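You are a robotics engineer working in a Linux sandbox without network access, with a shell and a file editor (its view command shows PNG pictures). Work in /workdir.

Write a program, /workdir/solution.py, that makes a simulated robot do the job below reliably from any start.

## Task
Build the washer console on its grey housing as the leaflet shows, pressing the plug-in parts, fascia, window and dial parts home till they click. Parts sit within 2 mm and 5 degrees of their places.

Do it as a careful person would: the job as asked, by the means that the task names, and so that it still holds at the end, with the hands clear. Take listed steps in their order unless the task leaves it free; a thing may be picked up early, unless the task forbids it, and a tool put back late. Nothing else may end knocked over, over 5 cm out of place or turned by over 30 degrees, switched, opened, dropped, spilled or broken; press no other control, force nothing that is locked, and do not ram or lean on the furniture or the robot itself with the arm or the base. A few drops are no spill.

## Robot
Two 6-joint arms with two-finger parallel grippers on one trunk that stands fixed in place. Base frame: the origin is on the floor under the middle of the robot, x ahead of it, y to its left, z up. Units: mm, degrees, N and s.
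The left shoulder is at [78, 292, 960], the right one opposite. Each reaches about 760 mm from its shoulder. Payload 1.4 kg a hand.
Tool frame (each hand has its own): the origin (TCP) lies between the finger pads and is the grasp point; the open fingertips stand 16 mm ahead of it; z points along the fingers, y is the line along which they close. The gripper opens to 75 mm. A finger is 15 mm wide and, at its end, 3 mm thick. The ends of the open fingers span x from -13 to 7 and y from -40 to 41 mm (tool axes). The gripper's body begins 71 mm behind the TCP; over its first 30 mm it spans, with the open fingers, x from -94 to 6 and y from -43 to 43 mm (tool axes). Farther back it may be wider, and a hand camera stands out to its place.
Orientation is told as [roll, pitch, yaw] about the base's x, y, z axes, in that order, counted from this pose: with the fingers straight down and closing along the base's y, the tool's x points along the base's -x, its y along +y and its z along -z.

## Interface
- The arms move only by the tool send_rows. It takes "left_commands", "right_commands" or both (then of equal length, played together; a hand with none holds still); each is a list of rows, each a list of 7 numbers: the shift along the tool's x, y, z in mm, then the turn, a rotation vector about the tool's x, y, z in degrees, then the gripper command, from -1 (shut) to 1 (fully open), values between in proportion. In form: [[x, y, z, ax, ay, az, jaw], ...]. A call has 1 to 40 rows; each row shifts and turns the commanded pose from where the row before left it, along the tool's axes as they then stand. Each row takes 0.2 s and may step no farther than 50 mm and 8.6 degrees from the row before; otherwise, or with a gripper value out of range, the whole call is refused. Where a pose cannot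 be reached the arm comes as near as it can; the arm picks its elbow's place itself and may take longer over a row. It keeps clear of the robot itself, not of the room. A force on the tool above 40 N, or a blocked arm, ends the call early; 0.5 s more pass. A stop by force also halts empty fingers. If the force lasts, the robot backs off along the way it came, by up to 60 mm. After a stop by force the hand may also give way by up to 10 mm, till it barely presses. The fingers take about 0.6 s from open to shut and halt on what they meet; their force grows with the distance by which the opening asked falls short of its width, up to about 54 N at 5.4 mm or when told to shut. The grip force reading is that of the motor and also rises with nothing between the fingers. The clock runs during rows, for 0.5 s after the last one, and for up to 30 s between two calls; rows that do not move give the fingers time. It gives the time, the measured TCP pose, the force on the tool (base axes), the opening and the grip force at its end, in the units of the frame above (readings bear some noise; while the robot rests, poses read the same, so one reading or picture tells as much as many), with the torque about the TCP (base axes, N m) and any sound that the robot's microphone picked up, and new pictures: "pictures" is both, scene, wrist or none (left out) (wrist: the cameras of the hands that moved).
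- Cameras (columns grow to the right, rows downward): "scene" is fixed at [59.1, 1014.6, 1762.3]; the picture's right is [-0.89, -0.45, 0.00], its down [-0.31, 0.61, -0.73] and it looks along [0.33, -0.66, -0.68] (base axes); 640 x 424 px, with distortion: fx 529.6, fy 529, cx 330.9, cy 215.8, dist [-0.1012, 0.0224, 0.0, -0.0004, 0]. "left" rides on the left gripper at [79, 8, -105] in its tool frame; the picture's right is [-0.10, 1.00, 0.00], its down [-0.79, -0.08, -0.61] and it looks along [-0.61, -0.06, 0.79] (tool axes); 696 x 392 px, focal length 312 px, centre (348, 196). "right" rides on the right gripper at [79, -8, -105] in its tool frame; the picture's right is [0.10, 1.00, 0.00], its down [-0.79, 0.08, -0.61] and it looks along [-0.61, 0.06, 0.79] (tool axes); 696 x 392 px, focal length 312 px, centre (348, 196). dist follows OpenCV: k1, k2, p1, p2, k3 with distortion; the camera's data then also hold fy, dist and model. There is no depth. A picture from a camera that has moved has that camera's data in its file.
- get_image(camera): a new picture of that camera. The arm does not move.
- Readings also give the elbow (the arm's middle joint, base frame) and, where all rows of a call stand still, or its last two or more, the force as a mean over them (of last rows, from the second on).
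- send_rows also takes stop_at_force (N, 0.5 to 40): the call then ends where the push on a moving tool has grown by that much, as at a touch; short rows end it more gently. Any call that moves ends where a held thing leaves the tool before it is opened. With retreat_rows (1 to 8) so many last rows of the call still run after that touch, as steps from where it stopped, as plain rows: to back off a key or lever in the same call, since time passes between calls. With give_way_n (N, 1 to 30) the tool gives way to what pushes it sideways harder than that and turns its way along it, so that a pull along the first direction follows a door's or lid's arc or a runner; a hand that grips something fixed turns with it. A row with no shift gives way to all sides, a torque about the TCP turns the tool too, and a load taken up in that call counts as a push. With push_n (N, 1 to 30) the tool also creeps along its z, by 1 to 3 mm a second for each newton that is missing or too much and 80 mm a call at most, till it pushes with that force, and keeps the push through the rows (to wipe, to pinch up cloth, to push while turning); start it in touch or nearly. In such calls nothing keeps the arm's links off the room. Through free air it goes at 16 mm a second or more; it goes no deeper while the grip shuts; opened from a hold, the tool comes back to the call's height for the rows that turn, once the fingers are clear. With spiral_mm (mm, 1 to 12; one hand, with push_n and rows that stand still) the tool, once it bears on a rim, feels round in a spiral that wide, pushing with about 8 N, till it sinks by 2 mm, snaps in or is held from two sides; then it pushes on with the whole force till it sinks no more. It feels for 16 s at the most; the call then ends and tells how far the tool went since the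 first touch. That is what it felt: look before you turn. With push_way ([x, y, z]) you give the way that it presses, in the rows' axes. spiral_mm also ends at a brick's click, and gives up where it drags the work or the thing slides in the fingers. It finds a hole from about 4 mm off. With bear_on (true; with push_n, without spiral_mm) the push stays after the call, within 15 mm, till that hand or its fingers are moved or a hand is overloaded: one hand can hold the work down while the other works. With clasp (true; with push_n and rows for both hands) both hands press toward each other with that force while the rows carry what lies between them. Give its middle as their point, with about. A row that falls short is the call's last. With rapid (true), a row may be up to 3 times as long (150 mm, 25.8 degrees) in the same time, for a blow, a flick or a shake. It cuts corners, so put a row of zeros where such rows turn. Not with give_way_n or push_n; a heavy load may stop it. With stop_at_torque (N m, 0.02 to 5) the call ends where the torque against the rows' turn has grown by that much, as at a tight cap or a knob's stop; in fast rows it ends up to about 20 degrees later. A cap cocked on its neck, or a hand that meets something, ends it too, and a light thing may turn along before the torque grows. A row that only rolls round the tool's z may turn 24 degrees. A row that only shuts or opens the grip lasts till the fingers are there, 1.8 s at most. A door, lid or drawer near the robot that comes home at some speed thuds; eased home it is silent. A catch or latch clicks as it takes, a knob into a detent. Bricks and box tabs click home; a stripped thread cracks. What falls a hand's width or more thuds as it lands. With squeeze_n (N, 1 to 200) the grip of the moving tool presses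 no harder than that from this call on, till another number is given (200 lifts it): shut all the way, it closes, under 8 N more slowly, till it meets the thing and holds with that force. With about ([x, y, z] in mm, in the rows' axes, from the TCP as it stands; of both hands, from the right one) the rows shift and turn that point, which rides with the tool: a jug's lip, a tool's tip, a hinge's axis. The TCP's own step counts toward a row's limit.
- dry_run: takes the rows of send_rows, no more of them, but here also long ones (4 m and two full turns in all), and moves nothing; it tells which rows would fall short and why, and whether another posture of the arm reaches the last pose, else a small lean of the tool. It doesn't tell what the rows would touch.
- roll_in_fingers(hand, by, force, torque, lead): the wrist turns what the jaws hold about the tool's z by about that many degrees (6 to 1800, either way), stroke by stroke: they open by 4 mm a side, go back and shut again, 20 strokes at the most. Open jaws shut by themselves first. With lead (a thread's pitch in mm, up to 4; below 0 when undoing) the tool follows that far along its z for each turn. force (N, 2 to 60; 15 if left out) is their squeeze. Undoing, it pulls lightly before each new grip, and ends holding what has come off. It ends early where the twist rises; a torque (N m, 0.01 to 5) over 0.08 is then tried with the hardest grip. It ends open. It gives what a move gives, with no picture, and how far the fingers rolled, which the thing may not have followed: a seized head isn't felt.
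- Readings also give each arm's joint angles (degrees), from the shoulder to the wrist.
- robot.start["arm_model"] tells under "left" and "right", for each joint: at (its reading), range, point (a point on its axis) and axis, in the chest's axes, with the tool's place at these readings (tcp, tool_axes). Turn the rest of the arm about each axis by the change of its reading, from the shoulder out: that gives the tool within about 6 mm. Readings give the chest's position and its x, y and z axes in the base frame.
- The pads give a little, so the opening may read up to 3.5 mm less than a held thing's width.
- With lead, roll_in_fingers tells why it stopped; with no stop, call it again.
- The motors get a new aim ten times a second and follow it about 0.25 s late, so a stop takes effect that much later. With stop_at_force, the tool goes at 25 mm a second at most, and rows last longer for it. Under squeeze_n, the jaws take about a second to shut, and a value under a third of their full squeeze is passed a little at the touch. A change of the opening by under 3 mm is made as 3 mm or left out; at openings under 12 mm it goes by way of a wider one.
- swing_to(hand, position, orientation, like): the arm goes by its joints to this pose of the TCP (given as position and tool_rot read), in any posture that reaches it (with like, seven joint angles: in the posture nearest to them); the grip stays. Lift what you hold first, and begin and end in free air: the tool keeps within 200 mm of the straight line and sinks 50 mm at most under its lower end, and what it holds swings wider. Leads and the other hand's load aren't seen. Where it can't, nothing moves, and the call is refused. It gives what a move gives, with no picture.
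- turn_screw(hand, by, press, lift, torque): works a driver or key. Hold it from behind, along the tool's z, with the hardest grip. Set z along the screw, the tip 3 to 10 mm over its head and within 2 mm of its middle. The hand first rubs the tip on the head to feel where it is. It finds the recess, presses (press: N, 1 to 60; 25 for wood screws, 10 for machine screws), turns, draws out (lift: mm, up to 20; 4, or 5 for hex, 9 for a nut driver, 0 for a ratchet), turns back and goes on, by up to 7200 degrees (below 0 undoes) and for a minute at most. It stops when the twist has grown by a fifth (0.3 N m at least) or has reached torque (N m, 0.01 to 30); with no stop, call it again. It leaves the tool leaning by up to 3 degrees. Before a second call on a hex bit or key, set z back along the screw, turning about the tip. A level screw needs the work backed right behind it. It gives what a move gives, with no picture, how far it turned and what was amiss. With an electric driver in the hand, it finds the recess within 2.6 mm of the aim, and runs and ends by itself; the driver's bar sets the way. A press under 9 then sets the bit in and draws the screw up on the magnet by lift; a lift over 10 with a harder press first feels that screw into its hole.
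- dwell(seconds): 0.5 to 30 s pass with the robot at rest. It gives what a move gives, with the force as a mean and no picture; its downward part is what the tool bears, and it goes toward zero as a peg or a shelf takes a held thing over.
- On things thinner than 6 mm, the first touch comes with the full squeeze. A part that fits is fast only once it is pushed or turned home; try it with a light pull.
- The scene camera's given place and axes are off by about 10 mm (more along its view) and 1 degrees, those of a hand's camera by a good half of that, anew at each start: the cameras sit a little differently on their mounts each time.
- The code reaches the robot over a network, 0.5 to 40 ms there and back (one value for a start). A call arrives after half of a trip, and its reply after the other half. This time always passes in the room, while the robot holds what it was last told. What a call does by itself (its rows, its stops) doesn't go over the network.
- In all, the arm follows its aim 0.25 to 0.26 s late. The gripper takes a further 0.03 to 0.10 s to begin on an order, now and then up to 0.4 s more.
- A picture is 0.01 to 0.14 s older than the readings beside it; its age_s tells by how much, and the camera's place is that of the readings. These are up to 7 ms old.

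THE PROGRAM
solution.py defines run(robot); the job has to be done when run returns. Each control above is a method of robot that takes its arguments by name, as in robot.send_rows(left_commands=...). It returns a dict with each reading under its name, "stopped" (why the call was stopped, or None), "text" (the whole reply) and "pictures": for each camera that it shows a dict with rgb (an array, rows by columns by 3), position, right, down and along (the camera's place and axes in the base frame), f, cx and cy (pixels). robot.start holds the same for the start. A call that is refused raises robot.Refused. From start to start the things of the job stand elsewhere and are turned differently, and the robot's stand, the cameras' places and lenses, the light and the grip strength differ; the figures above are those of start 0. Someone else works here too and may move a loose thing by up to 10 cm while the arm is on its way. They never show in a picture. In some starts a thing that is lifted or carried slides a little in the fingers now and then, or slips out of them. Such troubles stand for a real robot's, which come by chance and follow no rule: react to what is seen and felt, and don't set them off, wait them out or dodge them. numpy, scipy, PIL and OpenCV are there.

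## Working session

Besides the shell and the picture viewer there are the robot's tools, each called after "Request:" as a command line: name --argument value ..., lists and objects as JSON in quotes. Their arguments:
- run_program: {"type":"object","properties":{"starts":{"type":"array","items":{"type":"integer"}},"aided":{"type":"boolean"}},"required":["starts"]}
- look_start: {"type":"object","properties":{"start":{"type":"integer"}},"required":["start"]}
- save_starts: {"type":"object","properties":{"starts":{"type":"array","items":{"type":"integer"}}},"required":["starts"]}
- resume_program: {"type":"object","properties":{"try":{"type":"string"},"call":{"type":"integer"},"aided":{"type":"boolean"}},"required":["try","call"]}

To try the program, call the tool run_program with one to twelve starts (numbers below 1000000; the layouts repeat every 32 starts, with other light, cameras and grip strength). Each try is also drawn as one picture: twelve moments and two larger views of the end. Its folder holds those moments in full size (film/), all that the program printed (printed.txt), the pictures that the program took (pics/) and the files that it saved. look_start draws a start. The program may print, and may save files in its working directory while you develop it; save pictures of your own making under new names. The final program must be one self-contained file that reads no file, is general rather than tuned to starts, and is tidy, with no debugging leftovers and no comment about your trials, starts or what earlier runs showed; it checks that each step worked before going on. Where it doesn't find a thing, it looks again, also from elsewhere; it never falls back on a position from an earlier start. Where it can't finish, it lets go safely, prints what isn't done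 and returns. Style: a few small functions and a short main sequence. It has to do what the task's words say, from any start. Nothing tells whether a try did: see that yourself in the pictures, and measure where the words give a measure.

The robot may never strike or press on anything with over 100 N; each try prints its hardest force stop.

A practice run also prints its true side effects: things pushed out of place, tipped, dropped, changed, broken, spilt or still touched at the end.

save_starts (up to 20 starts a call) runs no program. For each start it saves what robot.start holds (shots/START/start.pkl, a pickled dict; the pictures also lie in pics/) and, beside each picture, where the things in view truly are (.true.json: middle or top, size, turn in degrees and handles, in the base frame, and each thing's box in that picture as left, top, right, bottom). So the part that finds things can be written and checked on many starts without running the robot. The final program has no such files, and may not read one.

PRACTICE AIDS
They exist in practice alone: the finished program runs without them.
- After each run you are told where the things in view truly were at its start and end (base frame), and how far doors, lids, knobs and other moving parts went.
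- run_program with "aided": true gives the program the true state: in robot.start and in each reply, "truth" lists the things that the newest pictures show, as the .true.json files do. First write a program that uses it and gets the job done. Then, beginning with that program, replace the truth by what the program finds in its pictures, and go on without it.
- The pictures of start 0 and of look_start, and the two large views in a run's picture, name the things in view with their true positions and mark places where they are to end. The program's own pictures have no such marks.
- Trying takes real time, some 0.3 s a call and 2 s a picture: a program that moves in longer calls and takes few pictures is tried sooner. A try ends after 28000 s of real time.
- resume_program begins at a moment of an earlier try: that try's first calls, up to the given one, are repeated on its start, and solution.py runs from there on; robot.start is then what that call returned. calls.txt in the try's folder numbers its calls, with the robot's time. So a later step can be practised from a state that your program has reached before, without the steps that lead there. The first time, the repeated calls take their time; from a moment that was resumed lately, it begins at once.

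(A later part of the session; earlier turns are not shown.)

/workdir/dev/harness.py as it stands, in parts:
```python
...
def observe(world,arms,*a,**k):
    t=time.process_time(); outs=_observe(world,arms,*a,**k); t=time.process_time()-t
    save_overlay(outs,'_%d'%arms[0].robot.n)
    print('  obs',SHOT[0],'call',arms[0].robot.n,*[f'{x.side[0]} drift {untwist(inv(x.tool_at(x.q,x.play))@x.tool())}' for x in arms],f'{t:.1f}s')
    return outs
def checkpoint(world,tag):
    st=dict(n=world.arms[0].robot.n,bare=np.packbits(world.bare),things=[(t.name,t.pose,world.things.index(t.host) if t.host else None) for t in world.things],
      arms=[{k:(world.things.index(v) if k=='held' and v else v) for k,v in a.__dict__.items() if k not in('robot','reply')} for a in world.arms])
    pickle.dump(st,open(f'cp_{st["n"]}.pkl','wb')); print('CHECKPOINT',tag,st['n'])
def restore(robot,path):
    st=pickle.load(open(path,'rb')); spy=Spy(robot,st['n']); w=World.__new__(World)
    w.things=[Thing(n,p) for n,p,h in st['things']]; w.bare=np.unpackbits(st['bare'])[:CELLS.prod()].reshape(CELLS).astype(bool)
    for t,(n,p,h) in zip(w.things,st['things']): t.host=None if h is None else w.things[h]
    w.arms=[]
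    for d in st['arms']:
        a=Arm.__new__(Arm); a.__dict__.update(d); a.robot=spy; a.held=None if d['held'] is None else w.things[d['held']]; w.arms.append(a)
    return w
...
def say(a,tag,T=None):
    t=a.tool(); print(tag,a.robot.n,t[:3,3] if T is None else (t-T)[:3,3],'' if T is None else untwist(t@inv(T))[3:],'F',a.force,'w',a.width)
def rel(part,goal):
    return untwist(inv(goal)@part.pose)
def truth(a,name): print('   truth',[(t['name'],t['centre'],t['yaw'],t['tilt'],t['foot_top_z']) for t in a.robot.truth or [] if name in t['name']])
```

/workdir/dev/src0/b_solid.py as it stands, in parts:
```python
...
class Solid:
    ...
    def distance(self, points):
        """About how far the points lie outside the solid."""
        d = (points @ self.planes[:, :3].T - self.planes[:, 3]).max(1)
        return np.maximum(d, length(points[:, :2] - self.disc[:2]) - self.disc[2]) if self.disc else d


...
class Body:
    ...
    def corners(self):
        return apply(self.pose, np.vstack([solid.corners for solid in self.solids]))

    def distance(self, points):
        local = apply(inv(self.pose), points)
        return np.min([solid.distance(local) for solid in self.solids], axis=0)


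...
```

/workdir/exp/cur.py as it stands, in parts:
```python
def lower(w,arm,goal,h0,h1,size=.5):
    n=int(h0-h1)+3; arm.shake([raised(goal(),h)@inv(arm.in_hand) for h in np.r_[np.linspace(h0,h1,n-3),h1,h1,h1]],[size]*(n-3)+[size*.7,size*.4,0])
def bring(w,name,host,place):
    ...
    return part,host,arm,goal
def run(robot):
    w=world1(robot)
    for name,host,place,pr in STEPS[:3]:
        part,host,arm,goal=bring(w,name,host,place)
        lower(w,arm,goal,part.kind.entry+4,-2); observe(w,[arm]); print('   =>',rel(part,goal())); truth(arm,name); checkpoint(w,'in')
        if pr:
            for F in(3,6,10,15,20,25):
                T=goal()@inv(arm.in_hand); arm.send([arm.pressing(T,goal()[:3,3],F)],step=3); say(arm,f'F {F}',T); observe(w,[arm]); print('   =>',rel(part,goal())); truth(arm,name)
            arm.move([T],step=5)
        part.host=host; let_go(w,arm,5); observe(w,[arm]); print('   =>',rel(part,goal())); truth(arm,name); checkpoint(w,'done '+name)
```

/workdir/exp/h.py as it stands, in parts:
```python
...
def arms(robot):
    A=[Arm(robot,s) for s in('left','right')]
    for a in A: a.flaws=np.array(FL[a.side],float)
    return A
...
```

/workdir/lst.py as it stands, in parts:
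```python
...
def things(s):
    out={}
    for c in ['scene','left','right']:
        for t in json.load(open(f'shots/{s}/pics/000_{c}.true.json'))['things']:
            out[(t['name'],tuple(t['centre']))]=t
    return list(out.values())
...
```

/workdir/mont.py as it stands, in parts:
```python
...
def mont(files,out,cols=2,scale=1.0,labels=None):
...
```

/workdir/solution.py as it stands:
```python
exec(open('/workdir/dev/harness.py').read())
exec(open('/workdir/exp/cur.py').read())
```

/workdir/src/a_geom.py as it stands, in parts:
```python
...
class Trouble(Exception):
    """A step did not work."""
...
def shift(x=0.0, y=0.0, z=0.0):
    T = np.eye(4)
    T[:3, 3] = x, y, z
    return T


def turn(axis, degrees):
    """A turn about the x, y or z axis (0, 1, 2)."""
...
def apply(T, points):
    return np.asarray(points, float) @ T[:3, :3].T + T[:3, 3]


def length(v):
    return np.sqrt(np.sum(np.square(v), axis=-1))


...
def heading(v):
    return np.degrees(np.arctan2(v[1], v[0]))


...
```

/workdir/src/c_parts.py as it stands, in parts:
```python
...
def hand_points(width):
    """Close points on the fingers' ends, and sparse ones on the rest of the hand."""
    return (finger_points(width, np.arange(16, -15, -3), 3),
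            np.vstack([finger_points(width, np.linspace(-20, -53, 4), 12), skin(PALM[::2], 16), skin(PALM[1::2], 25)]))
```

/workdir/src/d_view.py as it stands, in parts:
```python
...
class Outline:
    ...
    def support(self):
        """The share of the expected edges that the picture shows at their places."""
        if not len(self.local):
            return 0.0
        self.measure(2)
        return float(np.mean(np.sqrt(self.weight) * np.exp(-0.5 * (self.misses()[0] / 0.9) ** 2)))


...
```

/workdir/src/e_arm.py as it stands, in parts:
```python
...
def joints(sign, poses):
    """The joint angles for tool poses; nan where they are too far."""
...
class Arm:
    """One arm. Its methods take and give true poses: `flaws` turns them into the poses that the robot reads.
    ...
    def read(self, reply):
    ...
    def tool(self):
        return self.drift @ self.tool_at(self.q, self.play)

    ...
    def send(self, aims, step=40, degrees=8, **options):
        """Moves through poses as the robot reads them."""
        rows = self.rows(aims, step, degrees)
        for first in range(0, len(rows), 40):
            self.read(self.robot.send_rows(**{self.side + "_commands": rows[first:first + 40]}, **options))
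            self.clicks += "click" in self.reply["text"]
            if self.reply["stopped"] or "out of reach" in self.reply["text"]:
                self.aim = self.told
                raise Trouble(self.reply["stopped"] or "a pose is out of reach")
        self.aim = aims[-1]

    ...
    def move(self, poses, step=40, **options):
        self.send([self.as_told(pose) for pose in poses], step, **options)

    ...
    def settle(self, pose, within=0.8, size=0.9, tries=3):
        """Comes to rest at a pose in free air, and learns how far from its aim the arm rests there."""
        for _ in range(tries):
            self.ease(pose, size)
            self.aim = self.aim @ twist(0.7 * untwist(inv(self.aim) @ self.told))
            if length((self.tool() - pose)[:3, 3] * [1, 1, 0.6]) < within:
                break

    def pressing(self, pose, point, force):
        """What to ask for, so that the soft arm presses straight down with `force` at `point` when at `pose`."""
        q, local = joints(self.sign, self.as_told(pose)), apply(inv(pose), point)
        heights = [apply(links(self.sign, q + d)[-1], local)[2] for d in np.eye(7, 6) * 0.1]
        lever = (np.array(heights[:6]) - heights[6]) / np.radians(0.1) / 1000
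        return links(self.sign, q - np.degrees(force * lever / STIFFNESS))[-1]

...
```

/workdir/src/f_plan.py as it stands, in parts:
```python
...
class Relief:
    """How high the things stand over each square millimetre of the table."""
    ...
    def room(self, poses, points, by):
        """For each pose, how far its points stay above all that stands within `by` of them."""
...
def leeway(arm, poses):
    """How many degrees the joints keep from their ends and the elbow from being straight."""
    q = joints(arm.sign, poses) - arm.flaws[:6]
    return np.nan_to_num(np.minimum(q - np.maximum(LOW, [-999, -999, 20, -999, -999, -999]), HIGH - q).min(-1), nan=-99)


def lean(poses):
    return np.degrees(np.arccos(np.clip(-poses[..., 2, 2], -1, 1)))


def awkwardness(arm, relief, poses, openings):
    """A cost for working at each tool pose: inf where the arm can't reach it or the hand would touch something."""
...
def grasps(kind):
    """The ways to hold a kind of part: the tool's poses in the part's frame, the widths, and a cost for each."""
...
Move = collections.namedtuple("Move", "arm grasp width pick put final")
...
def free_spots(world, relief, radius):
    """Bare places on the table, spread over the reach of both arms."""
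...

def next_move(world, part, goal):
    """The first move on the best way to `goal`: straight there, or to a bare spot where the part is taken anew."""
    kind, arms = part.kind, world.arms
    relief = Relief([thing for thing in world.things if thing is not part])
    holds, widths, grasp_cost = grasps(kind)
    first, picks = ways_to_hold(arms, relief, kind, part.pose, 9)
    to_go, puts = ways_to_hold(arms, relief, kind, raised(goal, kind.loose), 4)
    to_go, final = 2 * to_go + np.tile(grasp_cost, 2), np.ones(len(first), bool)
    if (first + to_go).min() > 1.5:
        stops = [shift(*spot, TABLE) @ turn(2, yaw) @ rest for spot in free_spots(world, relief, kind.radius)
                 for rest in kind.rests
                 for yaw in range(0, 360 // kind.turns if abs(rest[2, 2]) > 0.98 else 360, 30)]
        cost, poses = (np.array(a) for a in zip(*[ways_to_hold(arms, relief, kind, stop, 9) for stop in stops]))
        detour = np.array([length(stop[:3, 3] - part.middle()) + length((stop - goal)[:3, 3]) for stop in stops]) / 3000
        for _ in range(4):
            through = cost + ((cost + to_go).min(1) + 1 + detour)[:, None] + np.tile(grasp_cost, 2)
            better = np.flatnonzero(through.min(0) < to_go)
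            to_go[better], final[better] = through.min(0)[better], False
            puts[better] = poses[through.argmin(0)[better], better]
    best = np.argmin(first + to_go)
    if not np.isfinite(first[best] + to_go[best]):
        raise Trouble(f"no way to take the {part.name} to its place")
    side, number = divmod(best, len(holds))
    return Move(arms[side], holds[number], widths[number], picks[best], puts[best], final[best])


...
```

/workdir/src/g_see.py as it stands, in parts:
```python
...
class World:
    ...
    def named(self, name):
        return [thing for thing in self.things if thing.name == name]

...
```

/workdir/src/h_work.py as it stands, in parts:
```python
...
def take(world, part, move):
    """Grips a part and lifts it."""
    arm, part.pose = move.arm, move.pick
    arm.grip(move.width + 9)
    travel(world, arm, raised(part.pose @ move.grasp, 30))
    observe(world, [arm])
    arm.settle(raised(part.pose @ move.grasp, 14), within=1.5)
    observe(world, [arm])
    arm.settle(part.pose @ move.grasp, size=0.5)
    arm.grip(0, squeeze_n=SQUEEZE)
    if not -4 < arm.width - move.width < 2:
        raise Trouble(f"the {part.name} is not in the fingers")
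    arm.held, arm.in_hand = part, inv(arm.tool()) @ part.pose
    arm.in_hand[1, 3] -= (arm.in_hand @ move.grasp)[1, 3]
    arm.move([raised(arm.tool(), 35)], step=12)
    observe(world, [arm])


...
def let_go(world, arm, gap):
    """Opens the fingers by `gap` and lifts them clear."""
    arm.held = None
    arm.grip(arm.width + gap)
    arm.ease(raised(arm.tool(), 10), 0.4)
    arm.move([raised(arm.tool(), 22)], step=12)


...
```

```bash
cd /workdir; ls runs/020_start1/my; grep obs runs/020_start1/printed.txt | head -26; cat > dev/crop.py <<'E'
import sys,glob,cv2; sys.path.insert(0,'/workdir'); from mont import mont
run=glob.glob(f'/workdir/runs/{sys.argv[1]}*')[0]; cols=int(sys.argv[2]); W=int(sys.argv[3]); S=float(sys.argv[4]); ims=[];labs=[]
for n in sys.argv[5:]:
    f=glob.glob(f'{run}/my/{int(n):03d}*')[0]; im=cv2.imread(f); h=min(W*3//4,780); y0=max(0,min(784-h,320-h//2)); ims.append(im[y0:y0+h,max(0,696-W//2):696+W//2]); labs.append(f.split('/')[-1])
mont(ims,'/workdir/v/a.png',cols,S,labs)
E
python3 dev/crop.py 020 3 360 1.4 16 17 18 20 21 23 25 26 33
```

```text
001_4.jpg
002_6.jpg
003_10.jpg
004_13.jpg
005_17.jpg
006_19.jpg
007_23.jpg
008_27.jpg
009_29.jpg
010_33.jpg
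011_36.jpg
012_40.jpg
013_42.jpg
014_46.jpg
015_50.jpg
016_52.jpg
017_58.jpg
018_61.jpg
019_65.jpg
020_70.jpg
021_74.jpg
022_76.jpg
023_80.jpg
024_83.jpg
025_85.jpg
026_87.jpg
027_89.jpg
028_91.jpg
029_93.jpg
030_95.jpg
031_97.jpg
032_99.jpg
033_104.jpg
  obs 1 call 4 l drift [ 0.68 -0.21 -0.18 -0.15 -0.04  0.18] 0.3s
  obs 2 call 6 l drift [ 0.12  0.53 -0.07 -0.12 -0.01  0.09] 0.3s
  obs 3 call 10 l drift [ 0.17  0.69  0.44 -0.14  0.04  0.09] 0.3s
  obs 4 call 13 l drift [-1.03  1.06 -0.11 -0.16  0.05 -0.12] 0.4s
  obs 5 call 17 l drift [-0.18 -0.05  0.33 -0.09  0.04 -0.01] 0.3s
  obs 6 call 19 l drift [-0.12 -0.18  0.15 -0.1  -0.02  0.02] 0.3s
  obs 7 call 23 l drift [ 0.32 -0.43  0.6  -0.11  0.03  0.09] 0.3s
  obs 8 call 27 l drift [ 1.33 -0.77 -0.22  0.08  0.15 -0.01] 0.1s
  obs 9 call 29 l drift [ 1.91 -1.04  0.12  0.05  0.21  0.02] 0.1s
  obs 10 call 33 l drift [ 2.14 -0.55  0.57  0.    0.3   0.03] 0.1s
  obs 11 call 36 l drift [ 0.2  -0.41  0.4   0.07  0.13 -0.13] 0.4s
  obs 12 call 40 l drift [ 0.13 -0.19  0.3  -0.01  0.14 -0.12] 0.4s
  obs 13 call 42 l drift [-0.03 -0.46 -0.72 -0.17  0.18 -0.13] 0.4s
  obs 14 call 46 l drift [-0.44 -0.33  0.24 -0.08  0.17 -0.06] 0.3s
  obs 15 call 50 l drift [ 0.29  0.04  0.46 -0.04 -0.04 -0.05] 0.2s
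  obs 16 call 52 l drift [ 0.24 -0.17  0.59 -0.11 -0.1  -0.05] 0.2s
  obs 17 call 58 l drift [ 0.5  -0.28  1.25 -0.   -0.02 -0.08] 0.2s
  obs 18 call 61 l drift [ 0.87 -0.24 -0.58  0.01 -0.   -0.27] 0.4s
  obs 19 call 65 l drift [ 1.26 -0.05 -0.56  0.14 -0.05 -0.34] 0.4s
  obs 20 call 70 l drift [ 1.27  0.48 -0.31  0.24 -0.08 -0.33] 0.5s
  obs 21 call 74 l drift [ 1.04  0.33 -0.18  0.2   0.03  0.01] 0.4s
  obs 22 call 76 l drift [ 1.48  0.65 -0.41  0.18  0.   -0.07] 0.4s
  obs 23 call 80 l drift [ 1.15  0.46  0.26  0.1   0.   -0.07] 0.4s
  obs 24 call 83 l drift [-0.25 -0.54 -0.36 -0.05 -0.02 -0.04] 0.3s
  obs 25 call 85 l drift [-0.32 -0.37 -0.06 -0.08  0.05 -0.05] 0.3s
  obs 26 call 87 l drift [-0.13 -0.05 -0.5  -0.05  0.09 -0.07] 0.3s
```

View /workdir/v/a.png

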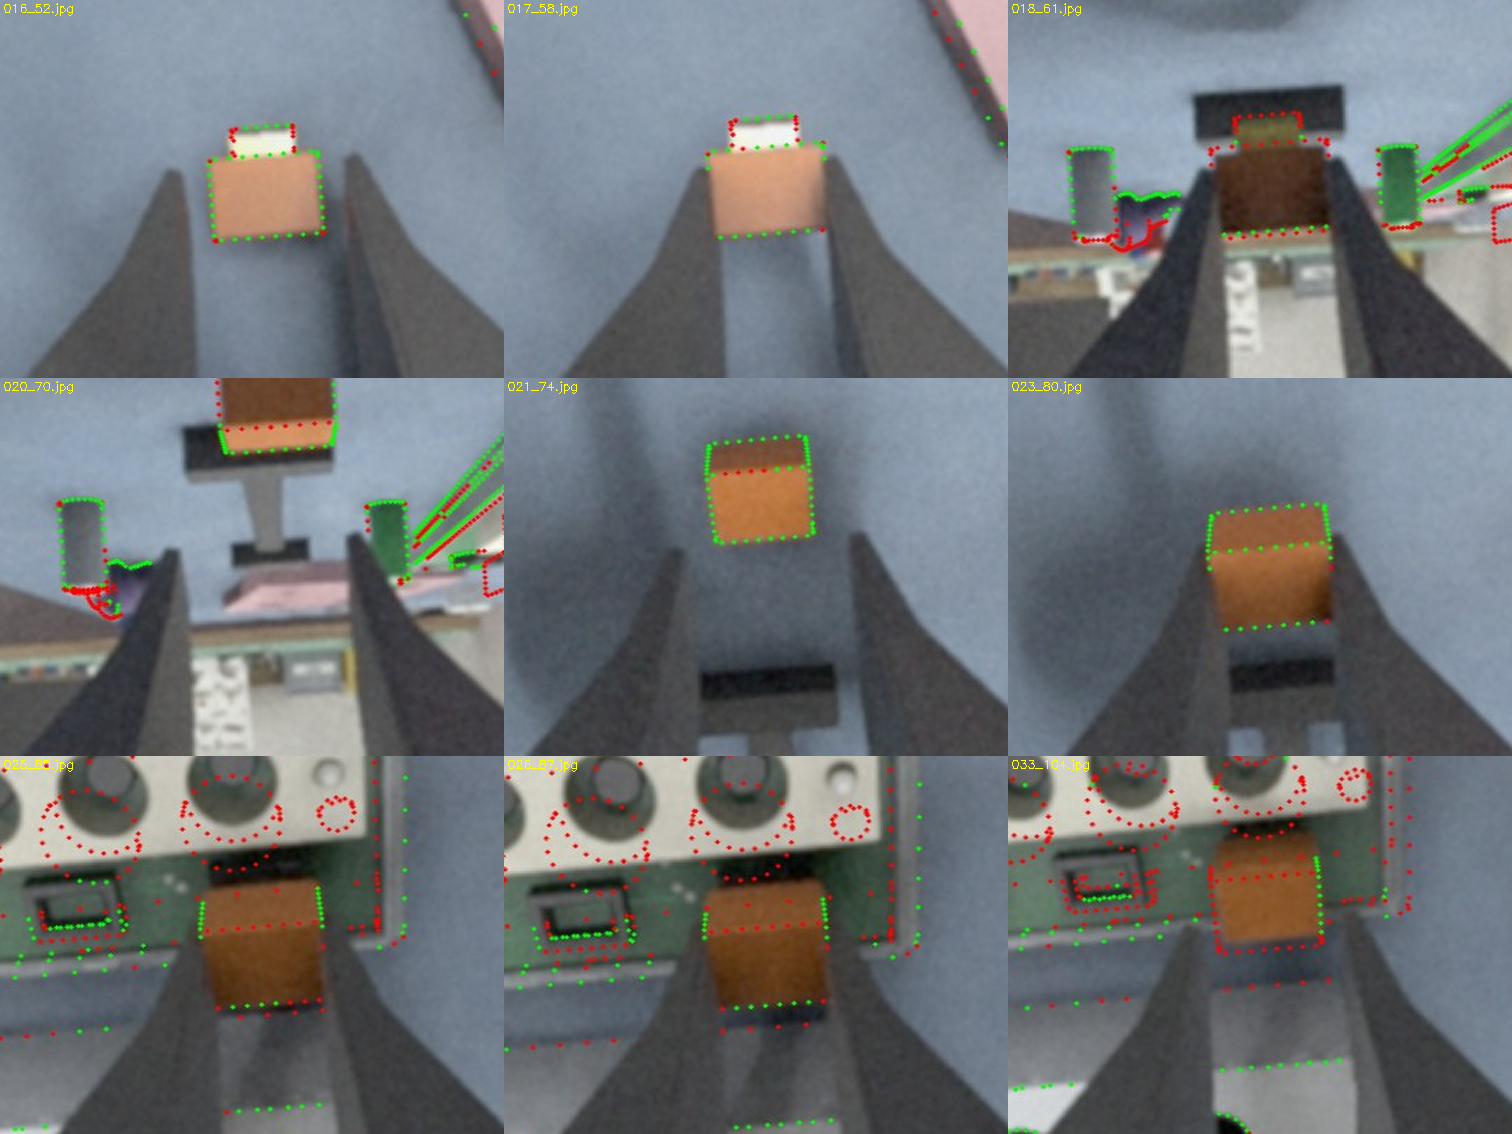

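```bash
cd /workdir; cat >> dev/harness.py <<'E'
_ease=Arm.ease
def ease(self,pose,*a,**k):
    _ease(self,pose,*a,**k); say(self,'    ease',pose)
Arm.ease=ease
_grip=Arm.grip
def grip(self,*a,**k):
    T=self.tool(); _grip(self,*a,**k); say(self,'    grip',T)
Arm.grip=grip
E
python3 - <<'E'
p='/workdir/src/e_arm.py'; s=open(p).read()
s=s.replace('''self.clicks += "click" in self.reply["text"]''','''self.clicks += any(sound in str(self.reply.get("heard")) for sound in ("click", "snap"))''')
open(p,'w').write(s)
p='/workdir/src/h_work.py'; s=open(p).read()
s=s.replace("arm.settle(part.pose @ move.grasp, size=0.5)","arm.settle(part.pose @ move.grasp, size=0.8)")
open(p,'w').write(s)
p='/workdir/exp/cur.py'; s=open(p).read()
a=s.index('def run(')
open('/workdir/exp/b.py','w').write(s[:a]+'''
def step(w,name,host,place,pr):
        part,host,arm,goal=bring(w,name,host,place); c=arm.clicks
        lower(w,arm,goal,part.kind.entry+4,part.kind.loose-2); observe(w,[arm]); print('   =>',rel(part,goal())); truth(arm,name); checkpoint(w,'in')
        if pr:
            T=goal()@inv(arm.in_hand)
            for F in(6,12,18,24,30):
                arm.send([arm.pressing(T,goal()[:3,3],F)],step=4); say(arm,f'F {F}',T); arm.robot.get_image(camera=arm.side); truth(arm,name)
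                if arm.clicks>c: break
            arm.move([T],step=5)
        part.host=host; let_go(w,arm,5); part.pose=goal(); o=observe(w,[arm]); print('   =>',rel(part,goal()),'support',support(o,part)); truth(arm,name); checkpoint(w,'done '+name)
''')
open(p,'w').write('''exec(open('/workdir/exp/b.py').read())
def run(robot):
    w=restore(robot,'/workdir/runs/020_start1/cp_104.pkl'); B=w.named('board')[0]; H=w.named('housing')[0]
    H.pose=shift(410,0,740)@turn(2,-90); B.pose=H.pose@shift(z=8); w.named('key frame')[0].pose=B.pose@shift(*STEPS[1][2]); w.named('relay')[1].pose=B.pose@shift(*STEPS[2][2])
    w.named('leaflet')[0].pose=shift(690,30,740)@turn(2,-90)
    for st in STEPS[3:6]: step(w,*st)
''')
E
cat > dev/pr.sh <<'E'
#!/bin/bash
d=$(ls -d /workdir/runs/* | tail -1); [ -n "$1" ] && d=$(ls -d /workdir/runs/$1*); echo $d; grep -v -E "${2:-  obs}" $d/printed.txt
E
chmod +x dev/pr.sh
```

```text
(no output)
```

Request:
resume_program --try "020_start1" --call 104 --aided true

```text
start 1: the program crashed; ended at 169 s after 0 calls; force stops 0; side effects: none; picture: runs/021_start1/film.png
truly, at the start (base frame, mm): console housing middle [410.0, 0.0, 749.0], turned -90.0 degrees; circuit board middle [315.0, 0.0, 763.0], turned -90.0 degrees; key frame middle [540.0, 266.0, 746.0], turned -105.0 degrees; red push key middle [243.0, -179.0, 755.0], turned 113.0 degrees; blue push key middle [218.0, -269.0, 755.0], turned -95.0 degrees; grey push key middle [586.0, 17.0, 755.0], turned -54.0 degrees; grey push key middle [207.0, 159.0, 755.0], turned 65.0 degrees; grey push key middle [255.0, 19.0, 755.0], turned -30.0 degrees; green push key middle [359.0, -21.0, 755.0], turned 96.0 degrees; light ring middle [534.0, -303.0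, 751.0], turned 24.0 degrees; console fascia middle [490.0, -14.0, 756.0], turned -89.0 degrees; relay middle [611.0, 236.0, 747.0], turned -3.0 degrees; relay middle [321.0, 203.0, 747.0], turned -22.0 degrees; film capacitor middle [207.0, 57.0, 745.0], turned 56.0 degrees; buzzer middle [588.0, 78.0, 748.0], turned -117.0 degrees; time display middle [502.0, 404.0, 746.0], turned -48.0 degrees
truly, at the end (base frame, mm): console housing middle [410.0, 0.0, 749.0], turned -90.0 degrees; circuit board middle [410.0, 0.0, 759.0], turned -90.0 degrees; key frame middle [399.0, 64.0, 756.0], turned 90.0 degrees; red push key middle [243.0, -179.0, 755.0], turned 113.0 degrees; blue push key middle [218.0, -269.0, 755.0], turned -95.0 degrees; grey push key middle [586.0, 17.0, 755.0], turned -54.0 degrees; grey push key middle [207.0, 159.0, 755.0], turned 65.0 degrees; grey push key middle [255.0, 19.0, 755.0], turned -30.0 degrees; green push key middle [359.0, -21.0, 755.0], turned 96.0 degrees; light ring middle [534.0, -303.0, 751.0], turned 24.0 degrees; console fascia middle [490.0, -14.0, 756.0], turned -89.0 degrees; relay middle [611.0, 236.0, 747.0], turned -3.0 degrees; relay middle [423.0, 118.0, 760.0], turned 90.0 degrees; film capacitor middle [207.0, 57.0, 745.0], turned 56.0 degrees; buzzer middle [588.0, 78.0, 748.0], turned -117.0 degrees; time display middle [502.0, 404.0, 746.0], turned -48.0 degrees
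Traceback (most recent call last):
  File "<string>", line 6, in run
  File "<string>", line 16, in step
  File "<string>", line 6, in bring
  File "/workdir/src/f_plan.py", line 133, in next_move
    raise Trouble(f"no way to take the {part.name} to its place")
<run_path>.Trouble: no way to take the relay to its place
```

```bash
cd /workdir; dev/pr.sh | head -120
```

```text
/workdir/runs/021_start1
Traceback (most recent call last):
  File "<string>", line 6, in run
  File "<string>", line 16, in step
  File "<string>", line 6, in bring
  File "/workdir/src/f_plan.py", line 133, in next_move
    raise Trouble(f"no way to take the {part.name} to its place")
<run_path>.Trouble: no way to take the relay to its place
```

```bash
cd /workdir; cat > /tmp/k.py <<'E'
exec(open('/workdir/dev/harness.py').read())
class F(Fake): Refused=None
w=restore(F(1),'/workdir/runs/020_start1/cp_104.pkl'); w.named('leaflet')[0].pose=shift(690,30,740)@turn(2,-90)
part=w.named('relay')[0]; relief=Relief([t for t in w.things if t is not part]); holds,widths,c=grasps(part.kind); arm=w.arms[0]
for sp in(0,180):
  for h,wd in zip(holds,widths):
    T=part.pose@turn(2,sp)@h
    if lean(T)<63 and abs(T[2,1])<.45 and abs(lean(T)-35)<11:
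        cl,spr=hand_points(wd+9); print(sp,wd,np.degrees(np.arcsin(-T[2,0])).round(),joints(1,T).round(),leeway(arm,T).round(),relief.room(T[None],cl,1),relief.room(T[None],spr,9))
E
python3 /tmp/k.py
```

```text
0 19.0 -45.0 [-9. nan nan nan 46. 75.] -99.0 [1.01] [-112.7]
0 19.0 -40.0 [-8. nan nan nan 51. 77.] -99.0 [1.1] [-99.41]
0 19.0 -35.0 [-7. nan nan nan 56. 79.] -99.0 [1.23] [-59.29]
0 19.0 -30.0 [-6. nan nan nan 61. 81.] -99.0 [1.41] [-27.12]
0 19.0 -25.0 [-5. nan nan nan 65. 83.] -99.0 [1.64] [6.19]
0 19.0 25.0 [ 11.  nan  nan  nan 115. 100.] -99.0 [1.61] [34.13]
0 19.0 30.0 [ 12.  nan  nan  nan 120. 102.] -99.0 [1.39] [32.44]
0 19.0 35.0 [ 14.  nan  nan  nan 124. 105.] -99.0 [1.21] [30.56]
0 19.0 40.0 [ 15.  nan  nan  nan 129. 108.] -99.0 [1.08] [22.8]
0 19.0 45.0 [ 16.  nan  nan  nan 133. 111.] -99.0 [1.] [9.67]
0 19.0 -45.0 [-10.  nan  nan  nan  46.  75.] -99.0 [2.44] [-111.27]
0 19.0 -40.0 [-9. nan nan nan 51. 77.] -99.0 [2.64] [-97.86]
0 19.0 -35.0 [-8. nan nan nan 56. 79.] -99.0 [2.88] [-84.72]
0 19.0 -30.0 [-6. nan nan nan 61. 81.] -99.0 [3.16] [-25.38]
0 19.0 -25.0 [-5. nan nan nan 65. 83.] -99.0 [3.47] [8.01]
0 19.0 25.0 [ 11.  nan  nan  nan 115. 100.] -99.0 [3.43] [35.95]
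0 19.0 30.0 [ 12.  nan  nan  nan 120. 102.] -99.0 [3.13] [34.18]
0 19.0 35.0 [ 14.  nan  nan  nan 124. 105.] -99.0 [2.85] [32.2]
0 19.0 40.0 [ 15.  nan  nan  nan 129. 108.] -99.0 [2.62] [24.33]
0 19.0 45.0 [ 16.  nan  nan  nan 133. 111.] -99.0 [2.41] [11.08]
180 19.0 -45.0 [ 22.  nan  nan  nan 132. -61.] -99.0 [1.] [-14.53]
180 19.0 -40.0 [ 22.  nan  nan  nan 127. -64.] -99.0 [1.08] [-4.6]
180 19.0 -35.0 [ 21.  nan  nan  nan 123. -67.] -99.0 [1.21] [5.43]
180 19.0 -30.0 [ 20.  nan  nan  nan 119. -69.] -99.0 [1.39] [15.47]
180 19.0 -25.0 [ 19.  nan  nan  nan 114. -71.] -99.0 [1.61] [22.1]
180 19.0 25.0 [  3.  nan  nan  nan  65. -88.] -99.0 [1.64] [34.31]
180 19.0 30.0 [  2.  nan  nan  nan  60. -90.] -99.0 [1.41] [-52.32]
180 19.0 35.0 [  0.  nan  nan  nan  55. -91.] -99.0 [1.23] [-76.73]
180 19.0 40.0 [ -1.  nan  nan  nan  50. -94.] -99.0 [1.1] [-100.28]
180 19.0 45.0 [ -3.  nan  nan  nan  45. -96.] -99.0 [1.01] [-113.39]
180 19.0 -45.0 [ 22.  nan  nan  nan 132. -61.] -99.0 [2.41] [-13.12]
180 19.0 -40.0 [ 22.  nan  nan  nan 127. -64.] -99.0 [2.62] [-3.06]
180 19.0 -35.0 [ 21.  nan  nan  nan 123. -67.] -99.0 [2.85] [7.07]
180 19.0 -30.0 [ 20.  nan  nan  nan 119. -69.] -99.0 [3.13] [17.2]
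180 19.0 -25.0 [ 19.  nan  nan  nan 114. -71.] -99.0 [3.43] [23.92]
180 19.0 25.0 [  3.  nan  nan  nan  65. -88.] -99.0 [3.47] [-37.38]
180 19.0 30.0 [  2.  nan  nan  nan  60. -90.] -99.0 [3.16] [-61.86]
180 19.0 35.0 [ -0.  nan  nan  nan  55. -92.] -99.0 [2.88] [-85.77]
180 19.0 40.0 [ -2.  nan  nan  nan  50. -94.] -99.0 [2.64] [-98.73]
180 19.0 45.0 [ -3.  nan  nan  nan  45. -96.] -99.0 [2.44] [-111.96]
```

```bash
cd /workdir; cat > /tmp/k.py <<'E'
import sys,math; sys.path.insert(0,'/workdir'); from lst import things
for s in range(32):
    T=things(s); out=[]
    for t in T:
        x,y,z=t['centre']; r=min(math.hypot(x-60,y-k) for k in(300,-300)); b=math.degrees(math.atan2(y-math.copysign(300,y),x-60))
        if r>590: out.append(f"{t['name'].split()[-1]}({x:.0f},{y:.0f}) r{r:.0f} d{(t['yaw']-b+90)%180-90:.0f} t{t['tilt']}")
    h=[t for t in T if 'housing' in t['name']]
    print(s,len(T),h[0]['centre'][:2] if h else '', '; '.join(out))
E
python3 /tmp/k.py
```

```text
0 16 [525.0, 98.0] frame(644,387) r590 d47 t0; key(637,-159) r594 d-59 t0; fascia(639,110) r609 d-68 t0
1 16 [410.0, 0.0] key(586,17) r597 d-26 t0
2 16 [423.0, -53.0] 
3 16 [465.0, -86.0] frame(730,189) r679 d10 t0; buzzer(618,-98) r593 d14 t0
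4 16 [525.0, -101.0] frame(671,179) r623 d-87 t0; key(682,-221) r627 d43 t0; buzzer(660,55) r648 d-86 t0
5 16 [567.0, 7.0] frame(705,286) r645 d-62 t0; ring(802,-349) r744 d-60 t0; fascia(676,26) r674 d-64 t0; capacitor(741,1) r744 d64 t90
6 16 [440.0, -101.0] relay(676,165) r631 d47 t90
7 16 [513.0, 109.0] relay(710,375) r654 d-84 t90; display(652,354) r594 d82 t22
8 16 [393.0, 52.0] 
9 16 [405.0, 34.0] buzzer(662,286) r602 d53 t0
10 16 [459.0, 9.0] relay(658,203) r606 d-51 t90; buzzer(634,49) r626 d-10 t0
11 16 [412.0, -4.0] ring(665,-194) r614 d37 t0; relay(610,8) r623 d-60 t90
12 16 [446.0, 59.0] frame(685,357) r628 d-63 t0; relay(663,246) r605 d27 t90; buzzer(634,137) r597 d-51 t0
13 16 [390.0, 22.0] 
14 16 [450.0, 14.0] ring(714,-334) r655 d6 t0; relay(636,-2) r649 d35 t90; capacitor(642,186) r593 d83 t90
15 16 [417.0, -18.0] 
16 16 [406.0, 110.0] ring(581,18) r592 d-82 t0
17 16 [449.0, -22.0] fascia(596,24) r603 d-62 t0
18 16 [443.0, -132.0] relay(604,-14) r615 d22 t90; relay(628,121) r596 d-89 t90; capacitor(700,144) r659 d56 t90
19 16 [449.0, -29.0] 
20 16 [398.0, -50.0] relay(675,146) r634 d-18 t90; buzzer(720,243) r662 d-84 t0
21 16 [515.0, 109.0] frame(716,422) r667 d-10 t0; ring(705,162) r660 d54 t0
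22 16 [448.0, 68.0] display(657,369) r601 d-51 t22
23 16 [402.0, -70.0] 
24 16 [461.0, -1.0] key(625,45) r620 d46 t0; ring(639,-143) r600 d72 t0; display(654,304) r594 d-79 t22
25 16 [510.0, -27.0] frame(697,247) r639 d21 t0; fascia(595,-47) r592 d65 t0
26 16 [478.0, 121.0] capacitor(648,400) r596 d45 t90; buzzer(656,5) r665 d14 t0
27 16 [420.0, -52.0] relay(677,154) r634 d3 t90; buzzer(650,214) r596 d-6 t0
28 16 [410.0, 60.0] frame(665,318) r605 d45 t0
29 16 [459.0, -73.0] 
30 16 [421.0, 17.0] 
31 16 [459.0, -103.0] relay(734,127) r696 d-53 t90
```

```bash
cd /workdir; python3 - <<'E'
p='/workdir/src/f_plan.py'; s=open(p).read()
s=s.replace('''    if not np.isfinite(first[best] + to_go[best]):
        raise Trouble(f"no way to take the {part.name} to its place")
''','''    if not np.isfinite(first[best] + to_go[best]):
        return rough_move(world, part, relief)
''')
s=s.replace('''def next_move(world, part, goal):''','''def rough_move(world, part, relief):
    """A move that only brings a part to a better spot, held across its middle in any way that the hand can."""
    body = apply(part.pose, part.solids[0].corners)
    middle = np.r_[body.mean(0)[:2], max(body[:, 2].mean(), body[:, 2].max() - 16)]
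    tries = np.array(list(itertools.product(range(0, 360, 15), (-15, 0, 15), range(-30, 61, 5), (0, 3, 6))))
    tools = np.array([shift(*middle) @ turn(2, heading(part.pose[:3, 0]) + yaw) @ turn(0, roll) @ turn(1, -leaning)
                      @ DOWN @ shift(-1, 0, depth - 16) for yaw, roll, leaning, depth in tries])
    widths = np.ptp(tools[:, :3, 1] @ body.T, axis=1).round()
    skew = (widths - widths.min()) / 15 + np.abs(tries[:, 1]) / 20 - tries[:, 3] / 12 + np.where(widths < 69, 0, np.inf)
    cost = np.array([awkwardness(arm, relief, tools, np.minimum(widths + 9, 75)) + skew for arm in world.arms])
    spots = free_spots(world, relief, part.kind.radius)
    for side, number in zip(*np.unravel_index(np.argsort(cost, axis=None)[:40], cost.shape)):
        arm, grasp, opening = world.arms[side], inv(part.pose) @ tools[number], min(widths[number] + 9, 75)
        if np.isfinite(cost[side, number]) and part.distance(apply(tools[number], hand_points(opening)[0])).min() > 0.5:
            level = shift(*-middle[:2], TABLE - part.corners()[:, 2].min()) @ part.pose
            puts = np.array([shift(*spot) @ turn(2, yaw) @ level for spot in spots for yaw in range(0, 360, 30)])
            worth = awkwardness(arm, relief, puts @ grasp, np.full(len(puts), opening))
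            worth += np.abs(length(puts[:, :2, 3] - [60, 300 * arm.sign]) - 380) / 150
            if np.isfinite(worth.min(initial=np.inf)):
                return Move(arm, grasp, widths[number], part.pose, puts[worth.argmin()], False)
    raise Trouble(f"no way to take the {part.name}")


def next_move(world, part, goal):''')
open(p,'w').write(s)
p='/workdir/src/h_work.py'; s=open(p).read()
s=s.replace("if not -4 < arm.width - move.width < 2:","if not 0.6 * move.width < arm.width < move.width + 3:")
open(p,'w').write(s)
E
```

```text
(no output)
```

Request:
resume_program --try "020_start1" --call 104 --aided true

```text
start 1: the program ran to its end; ended at 498 s after 188 calls; force stops 0; side effects: none; picture: runs/022_start1/film.png
truly, at the start (base frame, mm): console housing middle [410.0, 0.0, 749.0], turned -90.0 degrees; circuit board middle [315.0, 0.0, 763.0], turned -90.0 degrees; key frame middle [540.0, 266.0, 746.0], turned -105.0 degrees; red push key middle [243.0, -179.0, 755.0], turned 113.0 degrees; blue push key middle [218.0, -269.0, 755.0], turned -95.0 degrees; grey push key middle [586.0, 17.0, 755.0], turned -54.0 degrees; grey push key middle [207.0, 159.0, 755.0], turned 65.0 degrees; grey push key middle [255.0, 19.0, 755.0], turned -30.0 degrees; green push key middle [359.0, -21.0, 755.0], turned 96.0 degrees; light ring middle [534.0, -303.0, 751.0], turned 24.0 degrees; console fascia middle [490.0, -14.0, 756.0], turned -89.0 degrees; relay middle [611.0, 236.0, 747.0], turned -3.0 degrees; relay middle [321.0, 203.0, 747.0], turned -22.0 degrees; film capacitor middle [207.0, 57.0, 745.0], turned 56.0 degrees; buzzer middle [588.0, 78.0, 748.0], turned -117.0 degrees; time display middle [502.0, 404.0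, 746.0], turned -48.0 degrees
truly, at the end (base frame, mm): console housing middle [407.0, 2.0, 749.0], turned -89.0 degrees; circuit board middle [406.0, 2.0, 759.0], turned -89.0 degrees; key frame middle [393.0, 66.0, 756.0], turned 91.0 degrees; red push key middle [243.0, -179.0, 755.0], turned 113.0 degrees; blue push key middle [218.0, -269.0, 755.0], turned -95.0 degrees; grey push key middle [586.0, 17.0, 755.0], turned -54.0 degrees; grey push key middle [255.0, 19.0, 755.0], turned -30.0 degrees; green push key middle [359.0, -21.0, 755.0], turned 96.0 degrees; light ring middle [534.0, -303.0, 751.0], turned 24.0 degrees; console fascia middle [490.0, -14.0, 756.0], turned -89.0 degrees; relay middle [417.0, 87.0, 761.0], turned 90.0 degrees; relay middle [417.0, 120.0, 761.0], turned 91.0 degrees; film capacitor middle [418.0, 55.0, 760.0], turned 91.0 degrees; buzzer middle [418.0, 27.0, 759.0], turned -85.0 degrees; time display middle [502.0, 404.0, 746.0], turned -48.0 degrees; selector rotor middle [247.0, -125.0, 750.0], turned -87.0 degrees
0], 91.0, 2, [750.0, 770.0])]
CHECKPOINT done capacitor 258
MOVE buzzer left 14 True leans 25.0 25.0 [418.5   27.01 749.25]
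    grip 259 [ 0.02 -0.03 -0.1 ] [-0.   -0.    0.03] F [-0.3  0.3 -0.5] w 22.0
  obs 39 call 262 l drift [-0.1   0.12 -1.45 -0.05  0.21 -0.  ] 0.1s
    ease 263 [-1.26  0.74 -0.65] [0.14 0.13 0.05] F [-2.9  1.4  0.6] w 22.0
    ease 264 [1.29 0.33 1.92] [ 0.23 -0.03 -0.16] F [ 3.3 -1.7 -1.8] w 22.0
    ease 265 [ 0.9  -0.57 -0.63] [-0.18 -0.02 -0.03] F [ 0.8  0.2 -0.2] w 22.0
  obs 40 call 266 l drift [ 0.28  0.01 -1.01 -0.08  0.1   0.01] 0.1s
    ease 267 [-1.83 -0.79 -0.83] [ 0.04  0.29 -0.19] F [0.3 0.2 0.3] w 22.0
    ease 268 [1.13 0.88 0.42] [-0.   -0.27  0.14] F [ 0.1  0.4 -0.4] w 22.0
    ease 269 [-1.03  0.9  -1.93] [0.08 0.01 0.29] F [ 2.5 -0.4  0.1] w 22.0
    grip 270 [0.34 0.13 0.6 ] [ 0.08 -0.05 -0.01] F [0.7 0.1 0.1] w 12.8
  obs 41 call 272 l drift [ 0.16 -0.96 -1.5  -0.14  0.1   0.12] 0.1s
in hand [-2.17 -0.05 -0.97  0.3  -1.79  0.2 ] w 12.8
  obs 42 call 275 l drift [ 0.45 -0.69 -0.08  0.13 -0.05  0.04] 0.4s
    ease 276 [ 0.55 -0.37  1.28] [-0.11 -0.13  0.02] F [ 0.1 -0.1  0. ] w 12.8
    ease 277 [-0.82 -0.68  0.29] [-0.02 -0.04 -0.04] F [0.7 0.  0.1] w 12.8
    ease 278 [ 0.17  0.72 -0.11] [ 0.08 -0.03 -0.2 ] F [-0.1  0.3  0.6] w 12.8
  obs 43 call 279 l drift [ 0.19 -0.55  0.53  0.1  -0.01 -0.01] 0.4s
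hover [-0.98  0.14  9.68 -0.91  0.17 -0.05]
CHECKPOINT hover buzzer 279
  obs 44 call 281 l drift [-0.12  0.12  0.6   0.06  0.05 -0.04] 0.4s
   => [-0.05  1.81  1.19  0.1  -0.19  0.15]
   truth [('buzzer', [419.0, 27.0, 760.0], -85.0, 1, [752.0, 769.0])]
CHECKPOINT in 281
F 6 282 [ 1.23  1.14 -0.2 ] [-0.   -0.1   0.16] F [0.4 0.3 5.6] w 12.8
   truth [('buzzer', [418.0, 27.0, 760.0], -85.0, 1, [751.0, 768.0])]
F 12 284 [ 0.53  1.64 -1.68] [ 0.09 -0.01  0.21] F [-0.2  0.  12.1] w 12.8
   truth [('buzzer', [418.0, 27.0, 760.0], -85.0, 1, [751.0, 768.0])]
   # 286 send_rows {'heard': 'snap'}
F 18 286 [-0.77  2.34 -3.75] [0.46 0.57 0.16] F [-1.3  0.6 17.8] w 12.8
   truth [('buzzer', [418.0, 27.0, 759.0], -85.0, 1, [750.0, 767.0])]
    grip 289 [-0.5   0.23 -0.3 ] [-0.    0.09  0.1 ] F [ 0.4  0.1 -0.9] w 17.8
    ease 290 [-1.22  0.21 -1.58] [-0.    0.49  0.07] F [-0.3  0.3 -0.1] w 17.8
  obs 45 call 292 l drift [ 0.3  -0.16  0.46  0.15  0.04  0.01] 0.4s
   => [-0.02  0.1   0.3  -0.38 -0.04 -0.  ] support 0.2786965536190092
   truth [('buzzer', [418.0, 27.0, 759.0], -85.0, 0, [751.0, 767.0])]
CHECKPOINT done buzzer 292
```

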